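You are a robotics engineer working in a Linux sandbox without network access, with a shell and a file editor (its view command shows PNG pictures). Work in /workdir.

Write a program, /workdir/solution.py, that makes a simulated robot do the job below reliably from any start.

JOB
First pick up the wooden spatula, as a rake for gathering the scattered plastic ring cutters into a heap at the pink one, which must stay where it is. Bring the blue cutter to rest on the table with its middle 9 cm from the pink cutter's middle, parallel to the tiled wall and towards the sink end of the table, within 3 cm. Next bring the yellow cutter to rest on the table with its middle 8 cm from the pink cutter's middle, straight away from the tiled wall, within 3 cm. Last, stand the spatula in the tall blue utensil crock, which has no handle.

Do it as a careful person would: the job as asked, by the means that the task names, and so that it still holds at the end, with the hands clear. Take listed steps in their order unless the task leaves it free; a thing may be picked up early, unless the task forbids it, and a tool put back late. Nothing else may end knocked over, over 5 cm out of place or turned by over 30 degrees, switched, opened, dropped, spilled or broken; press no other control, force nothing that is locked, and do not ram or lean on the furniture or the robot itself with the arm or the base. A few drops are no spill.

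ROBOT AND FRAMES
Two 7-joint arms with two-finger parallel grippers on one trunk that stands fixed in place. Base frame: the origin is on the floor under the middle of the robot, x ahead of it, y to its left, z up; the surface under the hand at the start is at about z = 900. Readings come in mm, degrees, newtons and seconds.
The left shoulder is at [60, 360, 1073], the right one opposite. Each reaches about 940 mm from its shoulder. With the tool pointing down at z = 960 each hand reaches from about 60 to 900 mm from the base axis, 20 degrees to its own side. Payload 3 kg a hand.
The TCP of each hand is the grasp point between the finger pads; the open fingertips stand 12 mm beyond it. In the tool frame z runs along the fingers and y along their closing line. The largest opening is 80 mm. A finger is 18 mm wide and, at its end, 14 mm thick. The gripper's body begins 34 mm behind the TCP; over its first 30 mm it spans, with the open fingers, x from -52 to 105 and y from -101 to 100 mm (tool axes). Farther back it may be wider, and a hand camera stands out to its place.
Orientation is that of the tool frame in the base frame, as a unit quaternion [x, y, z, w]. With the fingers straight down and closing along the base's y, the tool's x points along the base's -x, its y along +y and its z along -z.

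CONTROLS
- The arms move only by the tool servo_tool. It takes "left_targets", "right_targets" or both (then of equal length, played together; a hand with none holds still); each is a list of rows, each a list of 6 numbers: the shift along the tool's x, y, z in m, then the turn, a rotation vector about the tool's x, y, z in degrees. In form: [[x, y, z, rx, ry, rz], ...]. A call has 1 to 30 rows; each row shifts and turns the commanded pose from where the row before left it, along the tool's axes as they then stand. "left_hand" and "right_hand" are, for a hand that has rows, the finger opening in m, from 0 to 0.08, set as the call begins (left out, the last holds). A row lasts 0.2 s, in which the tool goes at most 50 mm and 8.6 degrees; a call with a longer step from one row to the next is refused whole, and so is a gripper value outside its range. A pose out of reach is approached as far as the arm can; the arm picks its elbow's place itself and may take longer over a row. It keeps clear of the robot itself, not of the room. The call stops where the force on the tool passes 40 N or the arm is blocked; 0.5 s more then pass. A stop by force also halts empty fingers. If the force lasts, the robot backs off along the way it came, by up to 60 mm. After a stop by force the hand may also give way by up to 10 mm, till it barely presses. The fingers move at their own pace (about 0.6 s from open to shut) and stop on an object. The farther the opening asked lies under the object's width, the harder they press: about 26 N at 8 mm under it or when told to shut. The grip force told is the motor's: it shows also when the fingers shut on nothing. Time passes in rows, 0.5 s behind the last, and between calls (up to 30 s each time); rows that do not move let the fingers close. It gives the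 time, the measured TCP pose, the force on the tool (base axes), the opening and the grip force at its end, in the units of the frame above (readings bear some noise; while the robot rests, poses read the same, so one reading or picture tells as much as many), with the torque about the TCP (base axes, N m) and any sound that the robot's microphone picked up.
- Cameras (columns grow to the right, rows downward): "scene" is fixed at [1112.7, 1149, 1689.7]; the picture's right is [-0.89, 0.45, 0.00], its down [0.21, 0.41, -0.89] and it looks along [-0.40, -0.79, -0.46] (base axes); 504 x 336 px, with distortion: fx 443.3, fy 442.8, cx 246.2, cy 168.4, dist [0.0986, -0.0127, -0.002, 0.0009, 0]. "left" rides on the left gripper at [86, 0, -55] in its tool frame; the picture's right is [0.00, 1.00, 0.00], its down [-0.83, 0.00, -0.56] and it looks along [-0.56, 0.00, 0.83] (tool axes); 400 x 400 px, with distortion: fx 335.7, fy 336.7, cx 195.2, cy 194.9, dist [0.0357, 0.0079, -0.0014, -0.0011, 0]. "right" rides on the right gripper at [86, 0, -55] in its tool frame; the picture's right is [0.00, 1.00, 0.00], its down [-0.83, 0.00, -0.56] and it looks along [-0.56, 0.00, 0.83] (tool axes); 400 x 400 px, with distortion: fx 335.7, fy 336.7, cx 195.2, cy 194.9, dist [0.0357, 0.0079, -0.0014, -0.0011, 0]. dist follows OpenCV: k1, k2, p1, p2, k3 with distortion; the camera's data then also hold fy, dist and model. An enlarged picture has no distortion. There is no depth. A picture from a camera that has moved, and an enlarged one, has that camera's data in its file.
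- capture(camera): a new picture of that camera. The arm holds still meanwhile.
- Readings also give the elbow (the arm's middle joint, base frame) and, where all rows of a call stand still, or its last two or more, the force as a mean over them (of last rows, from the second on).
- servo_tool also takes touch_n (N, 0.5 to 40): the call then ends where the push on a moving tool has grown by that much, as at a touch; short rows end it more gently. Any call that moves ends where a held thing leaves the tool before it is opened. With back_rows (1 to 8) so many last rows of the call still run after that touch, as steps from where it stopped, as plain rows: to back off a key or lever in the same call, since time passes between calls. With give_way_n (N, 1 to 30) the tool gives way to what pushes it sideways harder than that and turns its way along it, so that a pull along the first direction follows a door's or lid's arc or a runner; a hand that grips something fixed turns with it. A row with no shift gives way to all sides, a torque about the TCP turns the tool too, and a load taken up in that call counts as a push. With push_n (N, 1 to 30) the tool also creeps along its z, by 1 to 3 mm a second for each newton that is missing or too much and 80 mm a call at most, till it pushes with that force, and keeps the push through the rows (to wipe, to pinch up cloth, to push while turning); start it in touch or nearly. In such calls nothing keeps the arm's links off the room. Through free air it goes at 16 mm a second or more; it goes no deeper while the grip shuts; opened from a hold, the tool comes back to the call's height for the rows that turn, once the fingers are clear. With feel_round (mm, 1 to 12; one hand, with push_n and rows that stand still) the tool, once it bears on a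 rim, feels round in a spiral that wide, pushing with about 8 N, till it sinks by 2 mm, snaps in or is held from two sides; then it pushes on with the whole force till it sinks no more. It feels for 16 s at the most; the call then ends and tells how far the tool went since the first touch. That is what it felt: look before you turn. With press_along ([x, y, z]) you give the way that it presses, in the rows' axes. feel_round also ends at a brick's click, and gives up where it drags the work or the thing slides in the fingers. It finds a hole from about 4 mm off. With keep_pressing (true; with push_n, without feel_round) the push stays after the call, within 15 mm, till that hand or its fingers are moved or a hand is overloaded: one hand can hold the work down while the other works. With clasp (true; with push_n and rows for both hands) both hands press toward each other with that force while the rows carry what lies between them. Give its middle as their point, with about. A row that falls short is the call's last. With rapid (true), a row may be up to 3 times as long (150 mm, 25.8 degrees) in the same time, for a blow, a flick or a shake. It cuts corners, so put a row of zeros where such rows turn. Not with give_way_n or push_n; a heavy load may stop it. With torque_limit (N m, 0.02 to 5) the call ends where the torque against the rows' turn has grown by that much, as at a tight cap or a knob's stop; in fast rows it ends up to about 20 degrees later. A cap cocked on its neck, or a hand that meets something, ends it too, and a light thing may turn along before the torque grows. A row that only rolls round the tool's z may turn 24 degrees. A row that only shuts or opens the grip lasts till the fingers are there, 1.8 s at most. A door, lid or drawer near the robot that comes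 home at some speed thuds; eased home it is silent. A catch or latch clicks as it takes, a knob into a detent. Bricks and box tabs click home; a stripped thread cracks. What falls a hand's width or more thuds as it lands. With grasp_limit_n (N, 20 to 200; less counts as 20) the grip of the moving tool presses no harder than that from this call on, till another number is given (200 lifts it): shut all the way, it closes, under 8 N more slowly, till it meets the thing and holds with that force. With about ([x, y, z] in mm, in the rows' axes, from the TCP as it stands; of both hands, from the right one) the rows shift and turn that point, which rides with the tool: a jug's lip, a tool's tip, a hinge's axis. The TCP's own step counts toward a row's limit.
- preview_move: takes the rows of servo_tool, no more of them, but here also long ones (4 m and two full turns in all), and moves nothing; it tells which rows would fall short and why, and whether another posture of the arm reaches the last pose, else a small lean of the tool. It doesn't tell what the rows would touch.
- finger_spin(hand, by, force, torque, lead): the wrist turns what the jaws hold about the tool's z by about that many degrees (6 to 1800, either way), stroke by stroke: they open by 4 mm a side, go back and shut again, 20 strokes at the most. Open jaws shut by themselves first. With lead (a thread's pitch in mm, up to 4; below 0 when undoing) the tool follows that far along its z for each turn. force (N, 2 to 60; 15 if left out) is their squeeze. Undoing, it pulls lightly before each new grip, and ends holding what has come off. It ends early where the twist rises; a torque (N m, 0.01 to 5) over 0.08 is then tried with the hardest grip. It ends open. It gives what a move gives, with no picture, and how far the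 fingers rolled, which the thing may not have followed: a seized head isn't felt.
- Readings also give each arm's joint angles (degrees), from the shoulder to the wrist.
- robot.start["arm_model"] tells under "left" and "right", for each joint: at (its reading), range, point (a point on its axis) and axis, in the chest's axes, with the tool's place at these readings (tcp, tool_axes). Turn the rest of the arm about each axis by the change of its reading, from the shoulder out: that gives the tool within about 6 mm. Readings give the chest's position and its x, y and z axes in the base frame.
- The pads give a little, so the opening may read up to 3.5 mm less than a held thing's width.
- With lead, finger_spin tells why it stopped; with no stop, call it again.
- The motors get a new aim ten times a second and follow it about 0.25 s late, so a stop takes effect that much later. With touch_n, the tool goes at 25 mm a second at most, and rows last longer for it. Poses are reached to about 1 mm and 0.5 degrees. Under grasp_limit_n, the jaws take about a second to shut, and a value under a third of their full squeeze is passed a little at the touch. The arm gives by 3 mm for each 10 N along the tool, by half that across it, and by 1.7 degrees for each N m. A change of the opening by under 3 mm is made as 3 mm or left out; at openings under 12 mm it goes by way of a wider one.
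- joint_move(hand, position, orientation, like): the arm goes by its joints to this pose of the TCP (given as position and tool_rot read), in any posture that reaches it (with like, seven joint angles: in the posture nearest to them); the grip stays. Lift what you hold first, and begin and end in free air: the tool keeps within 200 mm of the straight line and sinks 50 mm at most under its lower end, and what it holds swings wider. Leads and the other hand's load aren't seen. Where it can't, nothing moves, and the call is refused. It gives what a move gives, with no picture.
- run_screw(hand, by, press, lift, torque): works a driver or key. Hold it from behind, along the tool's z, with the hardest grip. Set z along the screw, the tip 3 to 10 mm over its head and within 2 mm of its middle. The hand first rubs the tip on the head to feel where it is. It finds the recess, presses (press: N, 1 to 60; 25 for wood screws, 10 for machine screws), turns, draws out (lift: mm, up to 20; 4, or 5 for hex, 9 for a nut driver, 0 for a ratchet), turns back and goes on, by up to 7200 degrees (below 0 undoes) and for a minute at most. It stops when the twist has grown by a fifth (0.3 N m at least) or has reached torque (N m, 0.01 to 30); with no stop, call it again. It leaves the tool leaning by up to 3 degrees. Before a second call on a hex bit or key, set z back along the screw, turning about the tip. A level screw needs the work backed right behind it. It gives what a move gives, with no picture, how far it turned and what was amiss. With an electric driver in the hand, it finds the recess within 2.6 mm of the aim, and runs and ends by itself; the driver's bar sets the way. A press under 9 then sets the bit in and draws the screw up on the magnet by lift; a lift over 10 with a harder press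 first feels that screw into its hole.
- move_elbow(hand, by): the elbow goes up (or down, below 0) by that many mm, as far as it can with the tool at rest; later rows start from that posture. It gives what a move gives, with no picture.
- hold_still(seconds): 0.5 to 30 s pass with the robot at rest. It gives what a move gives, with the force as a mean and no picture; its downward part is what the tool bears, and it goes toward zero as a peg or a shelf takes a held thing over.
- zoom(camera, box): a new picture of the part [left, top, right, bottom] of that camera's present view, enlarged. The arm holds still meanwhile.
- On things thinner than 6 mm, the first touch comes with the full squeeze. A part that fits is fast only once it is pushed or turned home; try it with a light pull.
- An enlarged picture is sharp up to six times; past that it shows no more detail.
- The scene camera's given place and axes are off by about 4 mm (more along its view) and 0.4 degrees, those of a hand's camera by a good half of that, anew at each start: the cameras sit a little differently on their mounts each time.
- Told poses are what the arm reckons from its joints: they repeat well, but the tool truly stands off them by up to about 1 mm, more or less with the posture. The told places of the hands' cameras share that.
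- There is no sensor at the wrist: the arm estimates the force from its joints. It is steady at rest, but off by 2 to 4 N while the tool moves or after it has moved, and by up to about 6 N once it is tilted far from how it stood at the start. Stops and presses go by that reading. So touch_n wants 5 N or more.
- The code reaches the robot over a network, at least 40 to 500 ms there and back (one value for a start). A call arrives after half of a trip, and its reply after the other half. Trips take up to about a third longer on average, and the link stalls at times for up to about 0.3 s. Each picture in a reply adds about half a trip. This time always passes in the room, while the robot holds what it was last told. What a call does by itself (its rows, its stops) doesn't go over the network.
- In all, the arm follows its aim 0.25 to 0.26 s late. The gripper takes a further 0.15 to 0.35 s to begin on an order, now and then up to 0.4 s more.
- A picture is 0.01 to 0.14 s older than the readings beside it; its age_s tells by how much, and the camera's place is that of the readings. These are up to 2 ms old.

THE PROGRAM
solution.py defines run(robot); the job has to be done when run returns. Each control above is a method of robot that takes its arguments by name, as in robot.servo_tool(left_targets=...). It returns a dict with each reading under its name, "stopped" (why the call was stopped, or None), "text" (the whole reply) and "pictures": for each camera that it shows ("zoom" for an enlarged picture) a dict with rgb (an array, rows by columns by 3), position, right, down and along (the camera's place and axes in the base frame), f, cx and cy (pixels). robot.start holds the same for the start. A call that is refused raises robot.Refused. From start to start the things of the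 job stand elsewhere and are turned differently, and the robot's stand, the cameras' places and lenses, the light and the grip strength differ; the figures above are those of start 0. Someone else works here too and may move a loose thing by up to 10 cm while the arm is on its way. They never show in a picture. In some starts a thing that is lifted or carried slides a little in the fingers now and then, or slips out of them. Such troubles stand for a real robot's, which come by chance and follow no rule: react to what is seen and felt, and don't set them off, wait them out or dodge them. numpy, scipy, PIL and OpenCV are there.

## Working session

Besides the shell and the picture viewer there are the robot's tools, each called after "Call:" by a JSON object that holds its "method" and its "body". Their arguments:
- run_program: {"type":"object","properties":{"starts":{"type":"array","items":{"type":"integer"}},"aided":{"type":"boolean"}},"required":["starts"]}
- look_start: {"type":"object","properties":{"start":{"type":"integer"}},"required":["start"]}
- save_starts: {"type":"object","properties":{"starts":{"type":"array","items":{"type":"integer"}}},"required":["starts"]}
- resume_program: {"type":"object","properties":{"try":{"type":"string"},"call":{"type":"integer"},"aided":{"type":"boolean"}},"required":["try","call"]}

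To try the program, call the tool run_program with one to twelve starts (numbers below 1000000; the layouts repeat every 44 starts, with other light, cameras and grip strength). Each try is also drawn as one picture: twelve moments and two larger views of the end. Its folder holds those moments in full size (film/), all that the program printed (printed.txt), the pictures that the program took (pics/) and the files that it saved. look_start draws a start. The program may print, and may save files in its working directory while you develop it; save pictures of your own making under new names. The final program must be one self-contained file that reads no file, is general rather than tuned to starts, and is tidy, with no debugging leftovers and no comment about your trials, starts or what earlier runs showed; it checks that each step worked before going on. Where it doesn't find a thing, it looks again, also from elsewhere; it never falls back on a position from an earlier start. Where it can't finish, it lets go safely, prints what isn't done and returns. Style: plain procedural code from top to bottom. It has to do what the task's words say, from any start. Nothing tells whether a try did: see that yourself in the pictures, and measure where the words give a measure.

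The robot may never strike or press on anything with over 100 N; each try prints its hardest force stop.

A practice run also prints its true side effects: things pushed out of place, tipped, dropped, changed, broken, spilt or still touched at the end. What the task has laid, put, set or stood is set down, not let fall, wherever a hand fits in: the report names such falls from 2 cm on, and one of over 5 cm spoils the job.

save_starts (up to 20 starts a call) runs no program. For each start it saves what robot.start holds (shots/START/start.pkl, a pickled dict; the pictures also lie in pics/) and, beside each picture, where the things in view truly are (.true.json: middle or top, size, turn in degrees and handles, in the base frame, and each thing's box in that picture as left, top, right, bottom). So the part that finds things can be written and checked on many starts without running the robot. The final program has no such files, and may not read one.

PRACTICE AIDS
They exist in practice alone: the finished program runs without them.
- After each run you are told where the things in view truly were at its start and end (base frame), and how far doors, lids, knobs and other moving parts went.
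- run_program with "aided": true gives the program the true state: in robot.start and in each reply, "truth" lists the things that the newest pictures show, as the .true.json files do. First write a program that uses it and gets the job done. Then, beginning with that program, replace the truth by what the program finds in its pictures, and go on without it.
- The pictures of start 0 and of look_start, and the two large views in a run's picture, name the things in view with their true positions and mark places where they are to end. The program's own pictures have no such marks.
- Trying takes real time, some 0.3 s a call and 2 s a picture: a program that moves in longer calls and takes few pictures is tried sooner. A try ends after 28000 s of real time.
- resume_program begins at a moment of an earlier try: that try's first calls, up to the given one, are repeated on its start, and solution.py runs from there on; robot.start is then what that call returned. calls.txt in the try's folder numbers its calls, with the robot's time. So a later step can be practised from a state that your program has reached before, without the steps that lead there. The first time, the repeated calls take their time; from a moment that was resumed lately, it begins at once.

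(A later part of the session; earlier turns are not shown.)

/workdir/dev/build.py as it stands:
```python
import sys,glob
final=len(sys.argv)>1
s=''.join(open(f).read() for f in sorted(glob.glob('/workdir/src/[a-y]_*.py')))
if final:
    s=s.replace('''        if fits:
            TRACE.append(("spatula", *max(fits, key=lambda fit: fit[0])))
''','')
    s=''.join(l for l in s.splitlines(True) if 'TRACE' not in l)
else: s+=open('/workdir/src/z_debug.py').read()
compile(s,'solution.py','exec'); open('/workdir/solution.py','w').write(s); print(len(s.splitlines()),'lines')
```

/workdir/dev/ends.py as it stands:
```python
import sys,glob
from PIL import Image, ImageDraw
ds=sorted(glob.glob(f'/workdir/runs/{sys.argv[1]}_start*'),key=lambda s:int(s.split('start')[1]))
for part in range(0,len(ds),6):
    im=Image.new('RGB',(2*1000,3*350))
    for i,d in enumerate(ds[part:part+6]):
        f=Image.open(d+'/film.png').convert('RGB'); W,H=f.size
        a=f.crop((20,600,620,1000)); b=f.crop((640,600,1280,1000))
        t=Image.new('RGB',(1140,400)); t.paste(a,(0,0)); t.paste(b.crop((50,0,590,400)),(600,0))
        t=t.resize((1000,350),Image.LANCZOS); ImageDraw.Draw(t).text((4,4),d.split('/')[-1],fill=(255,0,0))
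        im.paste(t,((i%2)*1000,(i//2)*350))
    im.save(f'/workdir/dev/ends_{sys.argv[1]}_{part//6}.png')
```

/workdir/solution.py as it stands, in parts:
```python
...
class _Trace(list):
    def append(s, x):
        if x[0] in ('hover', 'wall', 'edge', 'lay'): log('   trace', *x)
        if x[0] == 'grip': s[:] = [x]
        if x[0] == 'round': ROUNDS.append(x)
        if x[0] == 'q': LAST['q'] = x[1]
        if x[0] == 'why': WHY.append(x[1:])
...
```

```bash
cd /workdir && ls runs/034_start76 && sed -n 55,95p runs/034_start76/calls.txt | cut -c1-220; grep -n -m40 -A14 "pick_up" runs/034_start76/log.txt | cut -c1-230 | head -120
```

```text
calls.txt
film
film.png
grips.pkl
log.txt
pics
printed.txt
seen.pkl
solution.py
55 90.2 s capture
56 93.8 s servo_tool
57 98.7 s servo_tool
58 98.8 s capture
59 100.2 s servo_tool
60 102.6 s servo_tool
61 104.9 s servo_tool
62 105.0 s capture
63 108.2 s servo_tool
64 108.3 s capture
65 112.3 s servo_tool
66 114.0 s move_elbow
67 114.1 s capture
68 120.2 s servo_tool
69 120.3 s capture
70 123.6 s servo_tool
71 123.7 s capture
72 129.7 s servo_tool
73 131.1 s move_elbow
74 133.9 s servo_tool
75 134.1 s capture
76 135.6 s hold_still
77 135.8 s capture
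78 139.4 s servo_tool
79 139.6 s capture
80 142.9 s servo_tool
81 143.0 s capture
82 148.5 s servo_tool
83 149.6 s servo_tool
84 153.2 s servo_tool
85 154.4 s servo_tool
86 154.6 s capture
87 158.0 s servo_tool
88 158.1 s capture
89 162.2 s servo_tool
90 163.4 s move_elbow
91 163.6 s capture
92 165.1 s servo_tool
93 167.6 s servo_tool
94 169.4 s servo_tool
95 171.4 s servo_tool
55:  46.5 == pick_up [734. 174. -43.   0.]
56-  46.5    plan 0.15s left n=49 #4 cost 17.0 near lvl 1022 end [665. 239. 912. -43.   0.] q [  4.  23.   8. 112.  -4.  45. -29.] why [[50, 14, 48, 14]]
57-  46.5    plan 0.00s right n=49 NONE why []
58-  46.5    plan 0.47s right n=281 #105 cost 5.9 swing lvl 1152 end [ 707.   10. 1152.   55.   17.] q [ 28.  26.   0.  75.   8.  64. -29.] why [[50, 44, 46, 45]]
59-  51.7    swing 0.01s right ok to [ 708.    8. 1152.   54.   16.] at [ 708.    8. 1152.   54.   16.] q [ 14.  28.  19.  74.  -2.  65. -24.] F [-0. -1. -0.] w 79.9    dq [-14.   1.  19.  -1. -10.   0.   5.]
60-  56.0    follow 0.01s left ok to [665. 239. 958. -43.   0.] at [665. 238. 958. -43.   0.] q [  4.  19.   8. 111.  -4.  51. -30.] F [ 1. -0.  2.] w 48.0   
61-  56.0    capture left call 30
62-  56.0    capture right call 31
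63-  56.0    trace hover [-6.  4.  1. -1.] 0.8282218443442343
64-  59.2    follow 0.01s left ok to [665. 239. 912. -43.   0.] at [665. 240. 914. -43.   0.] q [  4.  23.   8. 112.  -4.  45. -29.] F [-2. -0.  4.] w 48.0 touch  
65-  62.1    follow 0.01s left FAIL to [665. 238. 988. -43.   0.] at [664. 240. 965. -43.   0.] q [  3.  18.   8. 110.  -3.  51. -29.] F [ 0. -1.  1.] w 0.0  stopped in row 3 (left hand): the held thing left the tool; the comman 
66-  64.0 == look_for_spatula 
67-  64.0    plan 0.14s left n=281 #157 cost 3.4 near lvl 1136 end [ 641.  225. 1136.  -29.    7.] q [  3.   2.   9. 108.   2.  63. -17.] why [[50, 50, 50, 50]]
68-  65.6    follow 0.00s left ok to [ 641.  225. 1136.  -29.    7.] at [ 640.  226. 1136.  -29.    7.] q [  4.   2.   9. 108.   2.  63. -17.] F [ 0. -2.  1.] w 79.9   
69-  65.6    capture left call 37
--
72:  65.6 == pick_up [729. 179. -43.   0.]
73-  65.6    plan 0.10s left n=49 #4 cost 17.0 near lvl 1022 end [660. 244. 912. -43.   0.] q [  4.  22.   7. 114.  -4.  45. -29.] why [[50, 15, 50, 15]]
74-  65.6    plan 0.00s right n=49 NONE why []
75-  65.6    plan 0.38s right n=281 #0 cost 1.4 near lvl 1152 end [ 708.    8. 1152.   54.   16.] q [ 14.  27.  19.  74.  -2.  65. -24.] why [[50, 44, 47, 48]]
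76-  69.8    follow 0.00s left ok to [660. 244. 958. -43.   0.] at [660. 243. 958. -43.  -0.] q [  4.  18.   8. 112.  -4.  50. -30.] F [-0. -1.  1.] w 48.0   
77-  69.8    capture left call 40
78-  69.8    capture right call 41
79-  69.8    trace hover [-1. -1.  0.  1.] 0.6875137433095236
80-  72.9    follow 0.01s left ok to [660. 244. 912. -43.   0.] at [660. 244. 913. -43.   0.] q [  4.  22.   8. 113.  -4.  45. -29.] F [-0. -0.  3.] w 48.0 touch  
81-  76.1    follow 0.01s left FAIL to [660. 244. 988. -43.  -0.] at [660. 244. 984. -43.   0.] q [  3.  16.   8. 111.  -3.  53. -30.] F [ 1. -1.  1.] w 0.0  stopped in row 4 (left hand): the held thing left the tool; the comman 
82-  78.1 == look_for_spatula 
83-  78.1    plan 0.10s left n=281 #157 cost 3.3 near lvl 1135 end [ 641.  227. 1135.  -28.    6.] q [  4.   3.   9. 107.   1.  64. -16.] why [[50, 50, 50, 50]]
84-  79.7    follow 0.00s left ok to [ 641.  227. 1135.  -28.    6.] at [ 640.  227. 1135.  -28.    6.] q [  4.   2.   8. 108.   2.  64. -16.] F [ 0. -0. -1.] w 79.9   
85-  79.7    capture left call 47
86-  79.7    note_things 0.04s pink[720.  34.]~6e4 blue?[426. -70.]~7e3 yellow?[ 600. -266.]~7e4 crock?[821. 406.]~7e2
--
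88:  79.7 == pick_up [729. 179. -44.   0.]
89-  79.7    plan 0.09s left n=49 #4 cost 17.0 near lvl 1022 end [661. 244. 912. -44.   0.] q [  4.  22.   7. 113.  -4.  45. -31.] why [[50, 15, 50, 15]]
90-  79.7    plan 0.00s right n=49 NONE why []
91-  79.7    plan 0.30s right n=281 #0 cost 1.4 near lvl 1152 end [ 708.    8. 1152.   54.   16.] q [ 14.  27.  19.  74.  -2.  64. -24.] why [[50, 44, 47, 48]]
92-  83.8    follow 0.01s left ok to [661. 244. 958. -44.   0.] at [662. 246. 958. -44.   0.] q [  3.  18.   8. 112.  -3.  50. -31.] F [-0. -1.  1.] w 48.0   
93-  83.8    capture left call 50
94-  83.8    capture right call 51
95-  83.8    trace hover [-4.  3.  1.  0.] 0.8189523308505628
96-  86.9    follow 0.01s left ok to [661. 244. 912. -44.   0.] at [661. 244. 913. -44.   0.] q [  4.  22.   8. 113.  -4.  45. -30.] F [-1. -0.  2.] w 48.0 touch  
97-  90.0    follow 0.00s left ok to [661. 244. 988. -44.   0.] at [661. 244. 988. -44.  -0.] q [  3.  16.   8. 110.  -3.  54. -31.] F [-0.  1.  1.] w 11.5   
98-  90.0    capture right call 55
99-  90.0    note_things 0.06s pink[721.  37.]~7e2 blue?[426. -70.]~7e3 yellow?[ 600. -266.]~7e4 crock[821. 406.]~7e2
100-  90.0    find_grip 0.04s ok [236. -91.  -5.] blade 0.93 all 0.68 centre err [ 2. -2. -1.]
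101-  90.0 == rake blue at [426. -70.] off 234 pink [721.  37.]
102-  90.0    plan 0.13s left n=36 #34 cost 16.4 swing lvl 952 end [ 403.  -72.  907. -195.  -31.] q [  45.   21.   -2.  104.  -28.   30. -130.] why [[50, 46, 50, 46]]
--
212: 181.2 == pick_up [ 667.  149. -142.    0.]
213- 181.2    plan 0.17s left n=49 #1 cost 8.4 swing lvl 1025 end [743. 209. 915.  38. -30.] q [ 7. 53. -0. 60. 21. 90. 41.] why [[50, 46, 49, 47]]
214- 181.2    plan 0.11s right n=49 #6 cost 40.0 swing lvl 1025 end [ 739.  206.  915. -142.  -40.] q [  40.   61.   -0.   62.   -2.   18. -177.] why [[30, 25, 26, 24]]
215- 181.2    plan 0.19s right n=281 #101 cost 6.5 swing lvl 1139 end [ 585.   20. 1139.   74.    9.] q [ 34.  12.   0.  95.   6.  66. -42.] why [[50, 45, 49, 49]]
216- 186.1    swing 0.01s right ok to [ 585.   20. 1140.   74.    9.] at [ 585.   20. 1140.   74.    9.] q [ 27.  12.   8.  95.   5.  67. -41.] F [ 0. -1. -0.] w 79.9    dq [-8.  0.  8. -0. -2.  0.  1.]
217- 191.2    swing 0.01s left ok to [ 742.  210. 1026.   39.  -30.] at [ 742.  210. 1026.   39.  -30.] q [ -0.  50.  12.  50.  13. 101.  49.] F [-1. -1.  3.] w 48.0    dq [-6.  0. 12.  1. -8. -2.  4.]
218- 192.4    follow 0.00s left ok to [743. 209. 960.  38. -30.] at [743. 209. 961.  38. -31.] q [-0. 51. 12. 57. 13. 94. 46.] F [-0.  0.  2.] w 48.0   
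219- 192.4    capture left call 108
220- 192.4    capture right call 109
221- 192.4    trace hover [-0.  1.  0.  0.] 0.925600860109612
222- 195.6    follow 0.01s left ok to [743. 209. 915.  38. -30.] at [743. 209. 916.  38. -30.] q [-0. 53. 12. 60. 13. 89. 44.] F [-1. -2.  3.] w 48.0 touch  
223- 198.7    follow 0.01s left ok to [743. 209. 991.  38. -30.] at [742. 209. 990.  38. -30.] q [-0. 50. 12. 54. 13. 97. 46.] F [-1. -2.  1.] w 11.5   
224- 198.7    capture right call 113
225- 198.7    note_things 0.06s pink[721.  38.]~5e3 blue[609.  28.]~4e1 yellow?[ 600. -263.]~4e2 crock?[821. 406.]~7e2
226- 198.7    find_grip 0.04s ok [239.  57.  -0.] blade 0.97 all 0.92 centre err [1. 0. 1.]
```

View /workdir/runs/034_start76/film.png

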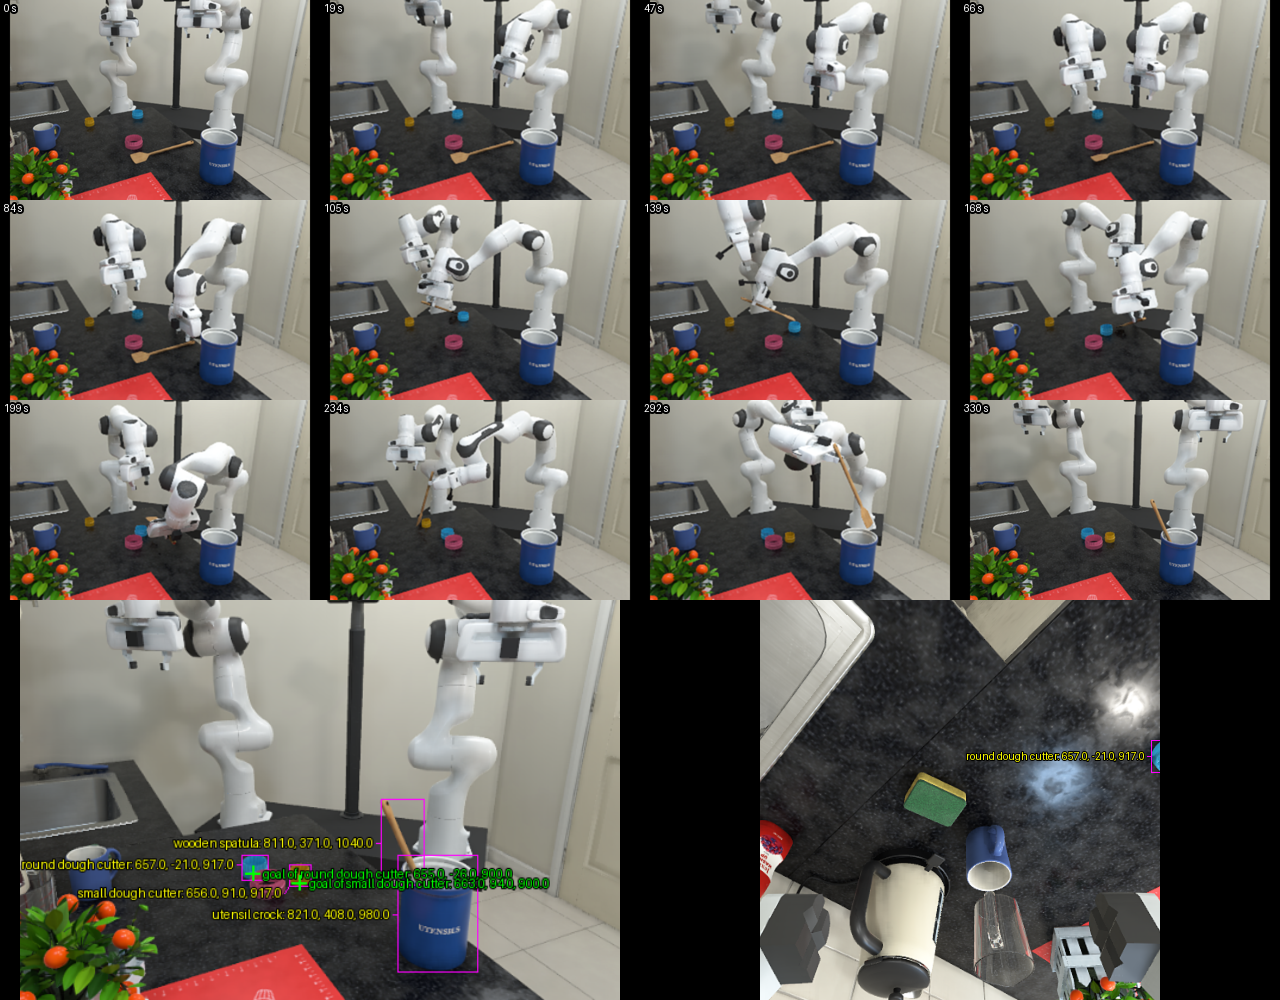

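View /workdir/dev/ends_034_0.png

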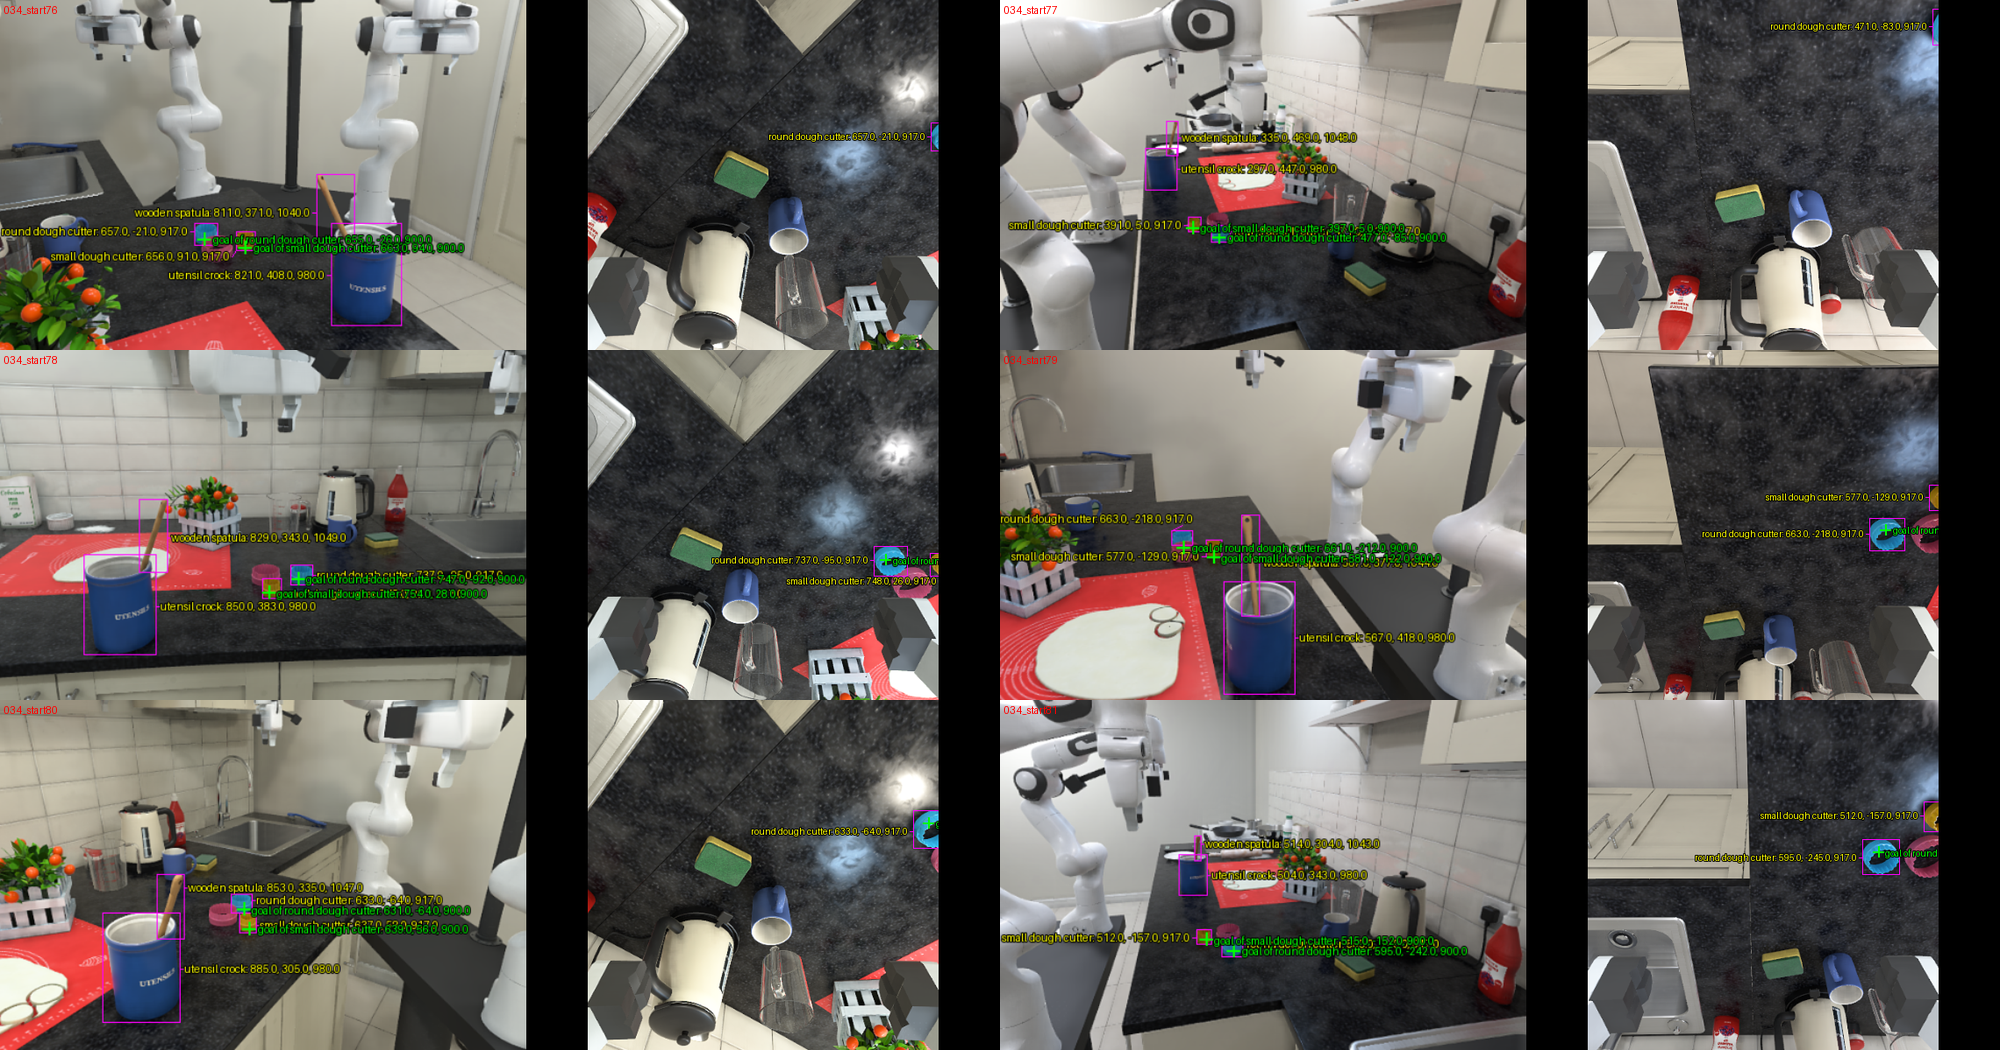

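View /workdir/dev/ends_034_1.png

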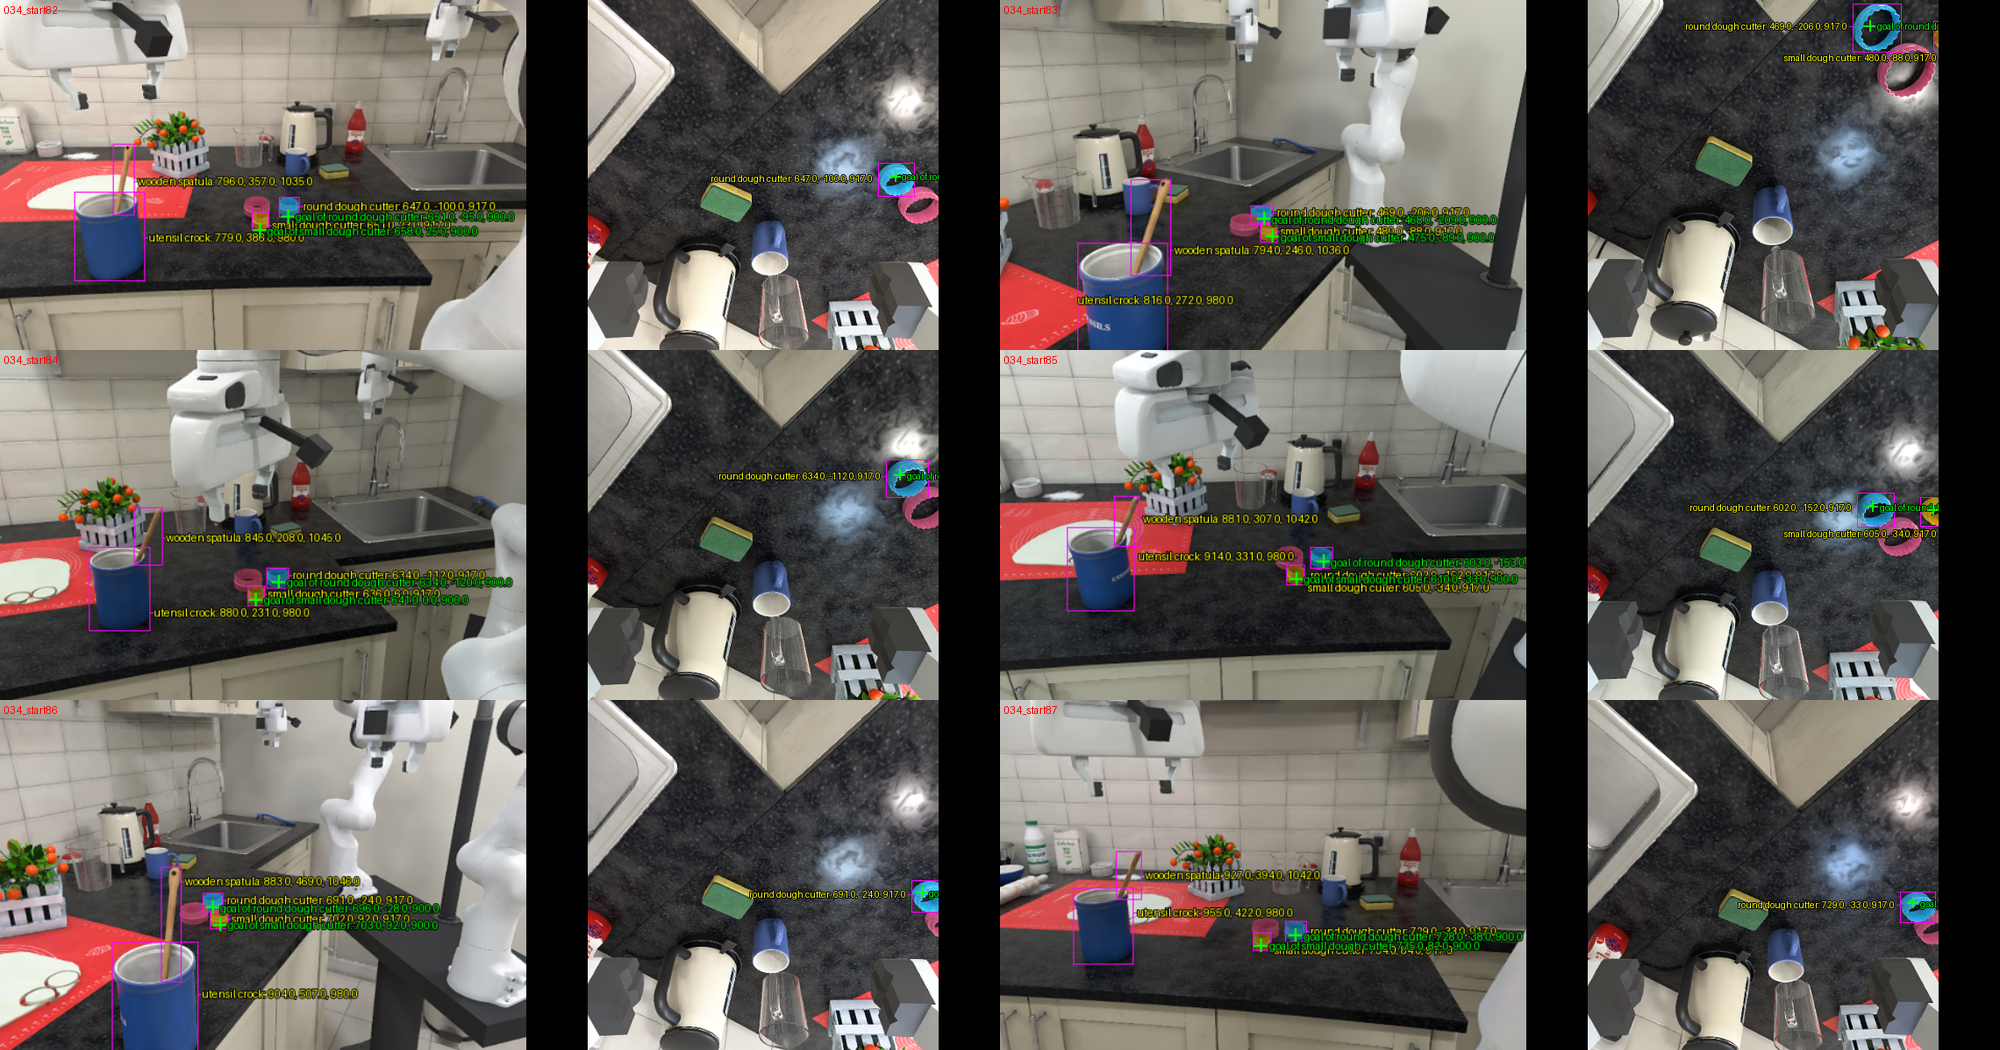

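```bash
cd /workdir && cp -r src src_v5 && python3 dev/build.py final && cp solution.py dev/final_v2.py && awk 'length>120{print FILENAME": "FNR": "length}' solution.py; grep -n -i -E "TRACE|truth|open\(|pickle|import os|aided|start ?[0-9]" solution.py; python3 -m pyflakes solution.py 2>&1 | head; python3 - <<'E'
import ast,re
s=open('/workdir/solution.py').read()
t=ast.parse(s)
names=[n.name for n in t.body if isinstance(n,(ast.FunctionDef,ast.ClassDef))]
for n in t.body:
    if isinstance(n,ast.Assign):
        for tg in n.targets:
            for x in ast.walk(tg):
                if isinstance(x,ast.Name): names.append(x.id)
print('unused globals:',[n for n in names if len(re.findall(r'\b'+n+r'\b',s))<2])
for f in ast.walk(t):
    if isinstance(f,ast.FunctionDef):
        st={x.id for x in ast.walk(f) if isinstance(x,ast.Name) and isinstance(x.ctx,ast.Store)}|{a.arg for a in f.args.args}
        ld={x.id for x in ast.walk(f) if isinstance(x,ast.Name) and isinstance(x.ctx,ast.Load)}
        u=st-ld-{'_'}
        if u: print(f.name,u)
E
```

```text
1468 lines
python3.13: No module named pyflakes
unused globals: []
```

Call:
{"method": "run_program", "body": {"starts": [264,265,266,267,268,269,270,271,272,273,274,275]}}

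```text
start 264: the program ran to its end; ended at 218 s after 116 calls; force stops 0; side effects: none; picture: runs/035_start264/film.png
truly, at the start (base frame, mm): wooden spatula middle [528.0, 63.0, 906.0], turned -155.0 degrees; round dough cutter middle [322.0, -50.0, 917.0], turned 57.0 degrees; table right end top [834.0, -283.0, 900.0], turned -135.0 degrees; small dough cutter middle [436.0, -267.0, 917.0], turned -50.0 degrees; utensil crock middle [767.0, 375.0, 980.0], turned -50.0 degrees; large dough cutter middle [593.0, -107.0, 917.0], turned -135.0 degrees
truly, at the end (base frame, mm): wooden spatula middle [798.0, 362.0, 1036.0], turned 151.0 degrees; round dough cutter middle [524.0, -168.0, 917.0], turned 60.0 degrees; table right end top [834.0, -283.0, 900.0], turned -135.0 degrees; small dough cutter middle [533.0, -51.0, 917.0], turned -46.0 degrees; table front strip top [986.0, 499.0, 900.0], turned -135.0 degrees; utensil crock middle [767.0, 375.0, 980.0], turned -50.0 degrees
truly, parts that move: kettle switch turns from 0 (shut) to 14 (open) degrees: 0 at the start, 0 to 0 on the way, 0 at the end
Done: the pink cutter is 5 mm from its place.
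Done: the blue cutter is 7 mm from its place.
Done: the yellow cutter is 3 mm from its place.
Done: the spatula stands in the crock.

start 265: the program ran to its end; ended at 207 s after 117 calls; force stops 0; side effects: none; picture: runs/035_start265/film.png
truly, at the start (base frame, mm): wooden spatula middle [621.0, 214.0, 906.0], turned 49.0 degrees; round dough cutter middle [404.0, -101.0, 917.0], turned -126.0 degrees; table right end top [834.0, -354.0, 900.0], turned -135.0 degrees; small dough cutter middle [492.0, -283.0, 917.0], turned -159.0 degrees; table front strip top [986.0, 428.0, 900.0], turned -135.0 degrees; utensil crock middle [910.0, 262.0, 980.0], turned 170.0 degrees
truly, at the end (base frame, mm): wooden spatula middle [869.0, 239.0, 1053.0], turned 32.0 degrees; round dough cutter middle [615.0, -170.0, 917.0], turned -120.0 degrees; table right end top [834.0, -354.0, 900.0], turned -135.0 degrees; small dough cutter middle [613.0, -48.0, 917.0], turned -160.0 degrees; table front strip top [986.0, 428.0, 900.0], turned -135.0 degrees; utensil crock middle [910.0, 262.0, 980.0], turned 170.0 degrees
truly, parts that move: kettle lid turns from 0 (shut) to 82 (open) degrees: -0 at the start, -0 to -0 on the way, -0 at the end; pan cupboard door turns from 0 (shut) to 108 (open) degrees: 0 at the start, 0 to 0 on the way, 0 at the end
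The spatula has not come up with the fingers.
Done: the pink cutter is 1 mm from its place.
Done: the blue cutter is 10 mm from its place.
Done: the yellow cutter is 4 mm from its place.
Done: the spatula stands in the crock.

start 266: the program ran to its end; ended at 243 s after 112 calls; force stops 0; side effects: none; picture: runs/035_start266/film.png
truly, at the start (base frame, mm): wooden spatula middle [655.0, 245.0, 906.0], turned -135.0 degrees; round dough cutter middle [528.0, -52.0, 917.0], turned -36.0 degrees; table right end top [870.0, -247.0, 900.0], turned -135.0 degrees; small dough cutter middle [571.0, -214.0, 917.0], turned 131.0 degrees; table front strip top [1022.0, 534.0, 900.0], turned -135.0 degrees; utensil crock middle [773.0, 169.0, 980.0], turned -37.0 degrees; mug middle [831.0, -315.0, 947.0], turned 165.0 degrees; sponge middle [739.0, -414.0, 916.0]; kettle lid middle [954.0, -482.0, 1115.0], turned to -0.0 degrees (shut 0.0, open 82.0); kettle switch middle [866.0, -416.0, 938.0], turned to 0.0 degrees (shut 0.0, open 14.0)
truly, at the end (base frame, mm): wooden spatula middle [758.0, 199.0, 1036.0], turned -71.0 degrees; round dough cutter middle [638.0, -54.0, 917.0], turned -29.0 degrees; table right end top [870.0, -247.0, 900.0], turned -135.0 degrees; small dough cutter middle [642.0, 59.0, 917.0], turned 139.0 degrees; utensil crock middle [773.0, 169.0, 980.0], turned -37.0 degrees
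truly, parts that move: kettle lid turns from 0 (shut) to 82 (open) degrees: -0 at the start, -0 to -0 on the way, -0 at the end; kettle switch turns from 0 (shut) to 14 (open) degrees: 0 at the start, 0 to 0 on the way, 0 at the end; right table cupboard door turns from 0 (shut) to 108 (open) degrees: 0 at the start, 0 to 0 on the way, 0 at the end
Done: the pink cutter is 4 mm from its place.
Done: the blue cutter is 6 mm from its place.
Done: the yellow cutter is 5 mm from its place.
Done: the spatula stands in the crock.

start 267: the program ran to its end; ended at 261 s after 125 calls; force stops 0; side effects: none; picture: runs/035_start267/film.png
truly, at the start (base frame, mm): wooden spatula middle [626.0, 185.0, 906.0], turned 84.0 degrees; round dough cutter middle [443.0, -40.0, 917.0], turned -146.0 degrees; table right end top [834.0, -283.0, 900.0], turned -135.0 degrees; small dough cutter middle [618.0, -287.0, 917.0], turned -131.0 degrees; table front strip top [986.0, 499.0, 900.0], turned -135.0 degrees; utensil crock middle [955.0, 566.0, 980.0], turned -29.0 degrees
truly, at the end (base frame, mm): wooden spatula middle [935.0, 529.0, 1045.0], turned 61.0 degrees; round dough cutter middle [682.0, -12.0, 917.0], turned -140.0 degrees; table right end top [834.0, -283.0, 900.0], turned -135.0 degrees; small dough cutter middle [692.0, 104.0, 917.0], turned -115.0 degrees; utensil crock middle [955.0, 566.0, 980.0], turned -29.0 degrees
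truly, parts that move: kettle lid turns from 0 (shut) to 82 (open) degrees: -0 at the start, -0 to -0 on the way, -0 at the end; kettle switch turns from 0 (shut) to 14 (open) degrees: 0 at the start, 0 to 0 on the way, 0 at the end
Done: the pink cutter is 4 mm from its place.
Done: the blue cutter is 6 mm from its place.
Done: the yellow cutter is 5 mm from its place.
Done: the spatula stands in the crock.

start 268: the program ran to its end; ended at 259 s after 133 calls; force stops 0; side effects: none; picture: runs/035_start268/film.png
truly, at the start (base frame, mm): wooden spatula middle [746.0, 105.0, 906.0], turned -24.0 degrees; round dough cutter middle [542.0, -6.0, 917.0], turned -160.0 degrees; table right end top [834.0, -283.0, 900.0], turned -135.0 degrees; small dough cutter middle [566.0, -305.0, 917.0], turned -114.0 degrees; table front strip top [986.0, 499.0, 900.0], turned -135.0 degrees; utensil crock middle [969.0, 391.0, 980.0], turned 38.0 degrees
truly, at the end (base frame, mm): wooden spatula middle [938.0, 359.0, 1049.0], turned 44.0 degrees; round dough cutter middle [603.0, -77.0, 917.0], turned -161.0 degrees; table right end top [834.0, -283.0, 900.0], turned -135.0 degrees; small dough cutter middle [613.0, 40.0, 917.0], turned -105.0 degrees; utensil crock middle [969.0, 391.0, 980.0], turned 38.0 degrees
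truly, parts that move: kettle switch turns from 0 (shut) to 14 (open) degrees: 0 at the start, 0 to 0 on the way, 0 at the end; kettle lid turns from 0 (shut) to 82 (open) degrees: -0 at the start, -0 to -0 on the way, -0 at the end
Done: the pink cutter is 4 mm from its place.
Done: the blue cutter is 7 mm from its place.
Done: the yellow cutter is 1 mm from its place.
Done: the spatula stands in the crock.

start 269: the program ran to its end; ended at 181 s after 101 calls; force stops 0; side effects: none; picture: runs/035_start269/film.png
truly, at the start (base frame, mm): wooden spatula middle [391.0, 54.0, 906.0], turned 11.0 degrees; round dough cutter middle [386.0, -291.0, 917.0], turned -71.0 degrees; table right end top [840.0, -260.0, 900.0], turned -90.0 degrees; small dough cutter middle [614.0, -317.0, 917.0], turned -78.0 degrees; utensil crock middle [353.0, 498.0, 980.0], turned 113.0 degrees; large dough cutter middle [554.0, -75.0, 917.0], turned -90.0 degrees
truly, at the end (base frame, mm): wooden spatula middle [364.0, 466.0, 1036.0], turned 106.0 degrees; round dough cutter middle [552.0, -173.0, 917.0], turned -77.0 degrees; table right end top [840.0, -260.0, 900.0], turned -90.0 degrees; small dough cutter middle [470.0, -78.0, 917.0], turned -66.0 degrees; table front strip top [395.0, 400.0, 900.0], turned -90.0 degrees; utensil crock middle [353.0, 498.0, 980.0], turned 113.0 degrees
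truly, parts that move: kettle switch turns from 0 (shut) to 14 (open) degrees: 0 at the start, 0 to 0 on the way, 0 at the end; kettle lid turns from 0 (shut) to 82 (open) degrees: -0 at the start, -0 to -0 on the way, -0 at the end
Done: the pink cutter is 2 mm from its place.
Done: the blue cutter is 7 mm from its place.
Done: the yellow cutter is 4 mm from its place.
Done: the spatula stands in the crock.

start 270: the program ran to its end; ended at 220 s after 116 calls; force stops 0; side effects: none; picture: runs/035_start270/film.png
truly, at the start (base frame, mm): wooden spatula middle [620.0, 62.0, 906.0], turned 126.0 degrees; round dough cutter middle [415.0, -93.0, 917.0], turned 41.0 degrees; table right end top [834.0, -283.0, 900.0], turned -135.0 degrees; small dough cutter middle [564.0, -378.0, 917.0], turned 56.0 degrees; utensil crock middle [829.0, 243.0, 980.0], turned 137.0 degrees
truly, at the end (base frame, mm): wooden spatula middle [809.0, 208.0, 1042.0], turned 61.0 degrees; round dough cutter middle [516.0, -159.0, 917.0], turned 47.0 degrees; table right end top [834.0, -283.0, 900.0], turned -135.0 degrees; small dough cutter middle [521.0, -46.0, 917.0], turned 57.0 degrees; utensil crock middle [829.0, 243.0, 980.0], turned 137.0 degrees
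truly, parts that move: kettle switch turns from 0 (shut) to 14 (open) degrees: 0 at the start, 0 to 0 on the way, 0 at the end; kettle lid turns from 0 (shut) to 82 (open) degrees: -0 at the start, -0 to -0 on the way, -0 at the end
Done: the pink cutter is 2 mm from its place.
Done: the blue cutter is 6 mm from its place.
Done: the yellow cutter is 4 mm from its place.
Done: the spatula stands in the crock.

start 271: the program ran to its end; ended at 315 s after 161 calls; force stops 0; side effects: none; picture: runs/035_start271/film.png
truly, at the start (base frame, mm): wooden spatula middle [423.0, -17.0, 906.0], turned 79.0 degrees; round dough cutter middle [395.0, -241.0, 917.0], turned 158.0 degrees; table right end top [790.0, -310.0, 900.0], turned -90.0 degrees; small dough cutter middle [522.0, -392.0, 917.0], turned -112.0 degrees; table front strip top [345.0, 350.0, 900.0], turned -90.0 degrees; utensil crock middle [292.0, 399.0, 980.0], turned 49.0 degrees; large dough cutter middle [531.0, -190.0, 917.0], turned -90.0 degrees
truly, at the end (base frame, mm): wooden spatula middle [322.0, 371.0, 1044.0], turned 136.0 degrees; round dough cutter middle [531.0, -270.0, 917.0], turned 163.0 degrees; table right end top [790.0, -310.0, 900.0], turned -90.0 degrees; small dough cutter middle [449.0, -191.0, 917.0], turned -103.0 degrees; table front strip top [345.0, 350.0, 900.0], turned -90.0 degrees; utensil crock middle [292.0, 399.0, 980.0], turned 49.0 degrees
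truly, parts that move: kettle switch turns from 0 (shut) to 14 (open) degrees: 0 at the start, 0 to 0 on the way, 0 at the end
Done: the pink cutter is 3 mm from its place.
Done: the blue cutter is 13 mm from its place.
Done: the yellow cutter is 2 mm from its place.
Done: the spatula stands in the crock.

start 272: the program ran to its end; ended at 435 s after 235 calls; force stops 0; side effects: none; picture: runs/035_start272/film.png
truly, at the start (base frame, mm): wooden spatula middle [712.0, 159.0, 906.0], turned -50.0 degrees; round dough cutter middle [488.0, -4.0, 917.0], turned 27.0 degrees; table right end top [834.0, -283.0, 900.0], turned -135.0 degrees; small dough cutter middle [670.0, -290.0, 917.0], turned 132.0 degrees; table front strip top [986.0, 499.0, 900.0], turned -135.0 degrees; utensil crock middle [833.0, 294.0, 980.0], turned 22.0 degrees
truly, at the end (base frame, mm): wooden spatula middle [812.0, 257.0, 1047.0], turned 63.0 degrees; round dough cutter middle [548.0, -126.0, 917.0], turned 36.0 degrees; table right end top [834.0, -283.0, 900.0], turned -135.0 degrees; small dough cutter middle [554.0, -7.0, 917.0], turned 127.0 degrees; table front strip top [986.0, 499.0, 900.0], turned -135.0 degrees; utensil crock middle [833.0, 294.0, 980.0], turned 22.0 degrees
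truly, parts that move: kettle lid turns from 0 (shut) to 82 (open) degrees: -0 at the start, -0 to -0 on the way, -0 at the end; kettle switch turns from 0 (shut) to 14 (open) degrees: 0 at the start, 0 to 0 on the way, 0 at the end; wall cupboard light button slides from 0 (shut) to 2 (open) mm: -0 at the start, -0 to -0 on the way, -0 at the end; pan cupboard door turns from 0 (shut) to 108 (open) degrees: 0 at the start, 0 to 0 on the way, 0 at the end
The spatula has slipped out of the fingers.
The spatula has not come up with the fingers.
Done: the pink cutter is 2 mm from its place.
Done: the blue cutter is 0 mm from its place.
Done: the yellow cutter is 3 mm from its place.
Done: the spatula stands in the crock.

start 273: the program ran to its end; ended at 198 s after 111 calls; force stops 0; side effects: none; picture: runs/035_start273/film.png
truly, at the start (base frame, mm): wooden spatula middle [686.0, 206.0, 906.0], turned 25.0 degrees; round dough cutter middle [465.0, -38.0, 917.0], turned -25.0 degrees; table right end top [905.0, -283.0, 900.0], turned -135.0 degrees; small dough cutter middle [589.0, -213.0, 917.0], turned 61.0 degrees; table front strip top [1057.0, 499.0, 900.0], turned -135.0 degrees; utensil crock middle [956.0, 365.0, 980.0], turned 126.0 degrees
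truly, at the end (base frame, mm): wooden spatula middle [928.0, 338.0, 1041.0], turned 46.0 degrees; round dough cutter middle [690.0, -74.0, 917.0], turned -11.0 degrees; table right end top [905.0, -283.0, 900.0], turned -135.0 degrees; small dough cutter middle [697.0, 46.0, 917.0], turned 78.0 degrees; utensil crock middle [956.0, 365.0, 980.0], turned 126.0 degrees
truly, parts that move: kettle switch turns from 0 (shut) to 14 (open) degrees: 0 at the start, 0 to 0 on the way, 0 at the end
Done: the pink cutter is 1 mm from its place.
Done: the blue cutter is 5 mm from its place.
Done: the yellow cutter is 4 mm from its place.
Done: the spatula stands in the crock.

start 274: the program ran to its end; ended at 207 s after 111 calls; force stops 0; side effects: none; picture: runs/035_start274/film.png
truly, at the start (base frame, mm): wooden spatula middle [705.0, 269.0, 906.0], turned 38.0 degrees; round dough cutter middle [491.0, 105.0, 917.0], turned 49.0 degrees; table right end top [870.0, -247.0, 900.0], turned -135.0 degrees; small dough cutter middle [602.0, -141.0, 917.0], turned -141.0 degrees; table front strip top [1022.0, 534.0, 900.0], turned -135.0 degrees; utensil crock middle [862.0, 472.0, 980.0], turned 23.0 degrees
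truly, at the end (base frame, mm): wooden spatula middle [848.0, 442.0, 1036.0], turned 59.0 degrees; round dough cutter middle [749.0, 61.0, 917.0], turned 42.0 degrees; table right end top [870.0, -247.0, 900.0], turned -135.0 degrees; small dough cutter middle [747.0, 179.0, 917.0], turned -143.0 degrees; table front strip top [1022.0, 534.0, 900.0], turned -135.0 degrees; utensil crock middle [862.0, 472.0, 980.0], turned 23.0 degrees
truly, parts that move: pan cupboard door turns from 0 (shut) to 108 (open) degrees: 0 at the start, 0 to 0 on the way, 0 at the end
Done: the pink cutter is 1 mm from its place.
Done: the blue cutter is 5 mm from its place.
Done: the yellow cutter is 7 mm from its place.
Done: the spatula stands in the crock.

start 275: the program ran to its end; ended at 223 s after 129 calls; force stops 0; side effects: none; picture: runs/035_start275/film.png
truly, at the start (base frame, mm): wooden spatula middle [670.0, 190.0, 906.0], turned 93.0 degrees; round dough cutter middle [488.0, 8.0, 917.0], turned -134.0 degrees; table right end top [834.0, -283.0, 900.0], turned -135.0 degrees; small dough cutter middle [622.0, -234.0, 917.0], turned -141.0 degrees; table front strip top [986.0, 499.0, 900.0], turned -135.0 degrees; utensil crock middle [842.0, 334.0, 980.0], turned -109.0 degrees
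truly, at the end (base frame, mm): wooden spatula middle [827.0, 305.0, 1036.0], turned 61.0 degrees; round dough cutter middle [704.0, -41.0, 917.0], turned -119.0 degrees; table right end top [834.0, -283.0, 900.0], turned -135.0 degrees; small dough cutter middle [718.0, 71.0, 917.0], turned -136.0 degrees; table front strip top [986.0, 499.0, 900.0], turned -135.0 degrees; utensil crock middle [842.0, 334.0, 980.0], turned -109.0 degrees
truly, parts that move: kettle switch turns from 0 (shut) to 14 (open) degrees: 0 at the start, 0 to 0 on the way, 0 at the end
Done: the pink cutter is 1 mm from its place.
Done: the blue cutter is 11 mm from its place.
Done: the yellow cutter is 5 mm from its place.
Done: the spatula stands in the crock.
```

```bash
cd /workdir && python3 dev/ends.py 035
```

```text
(no output)
```

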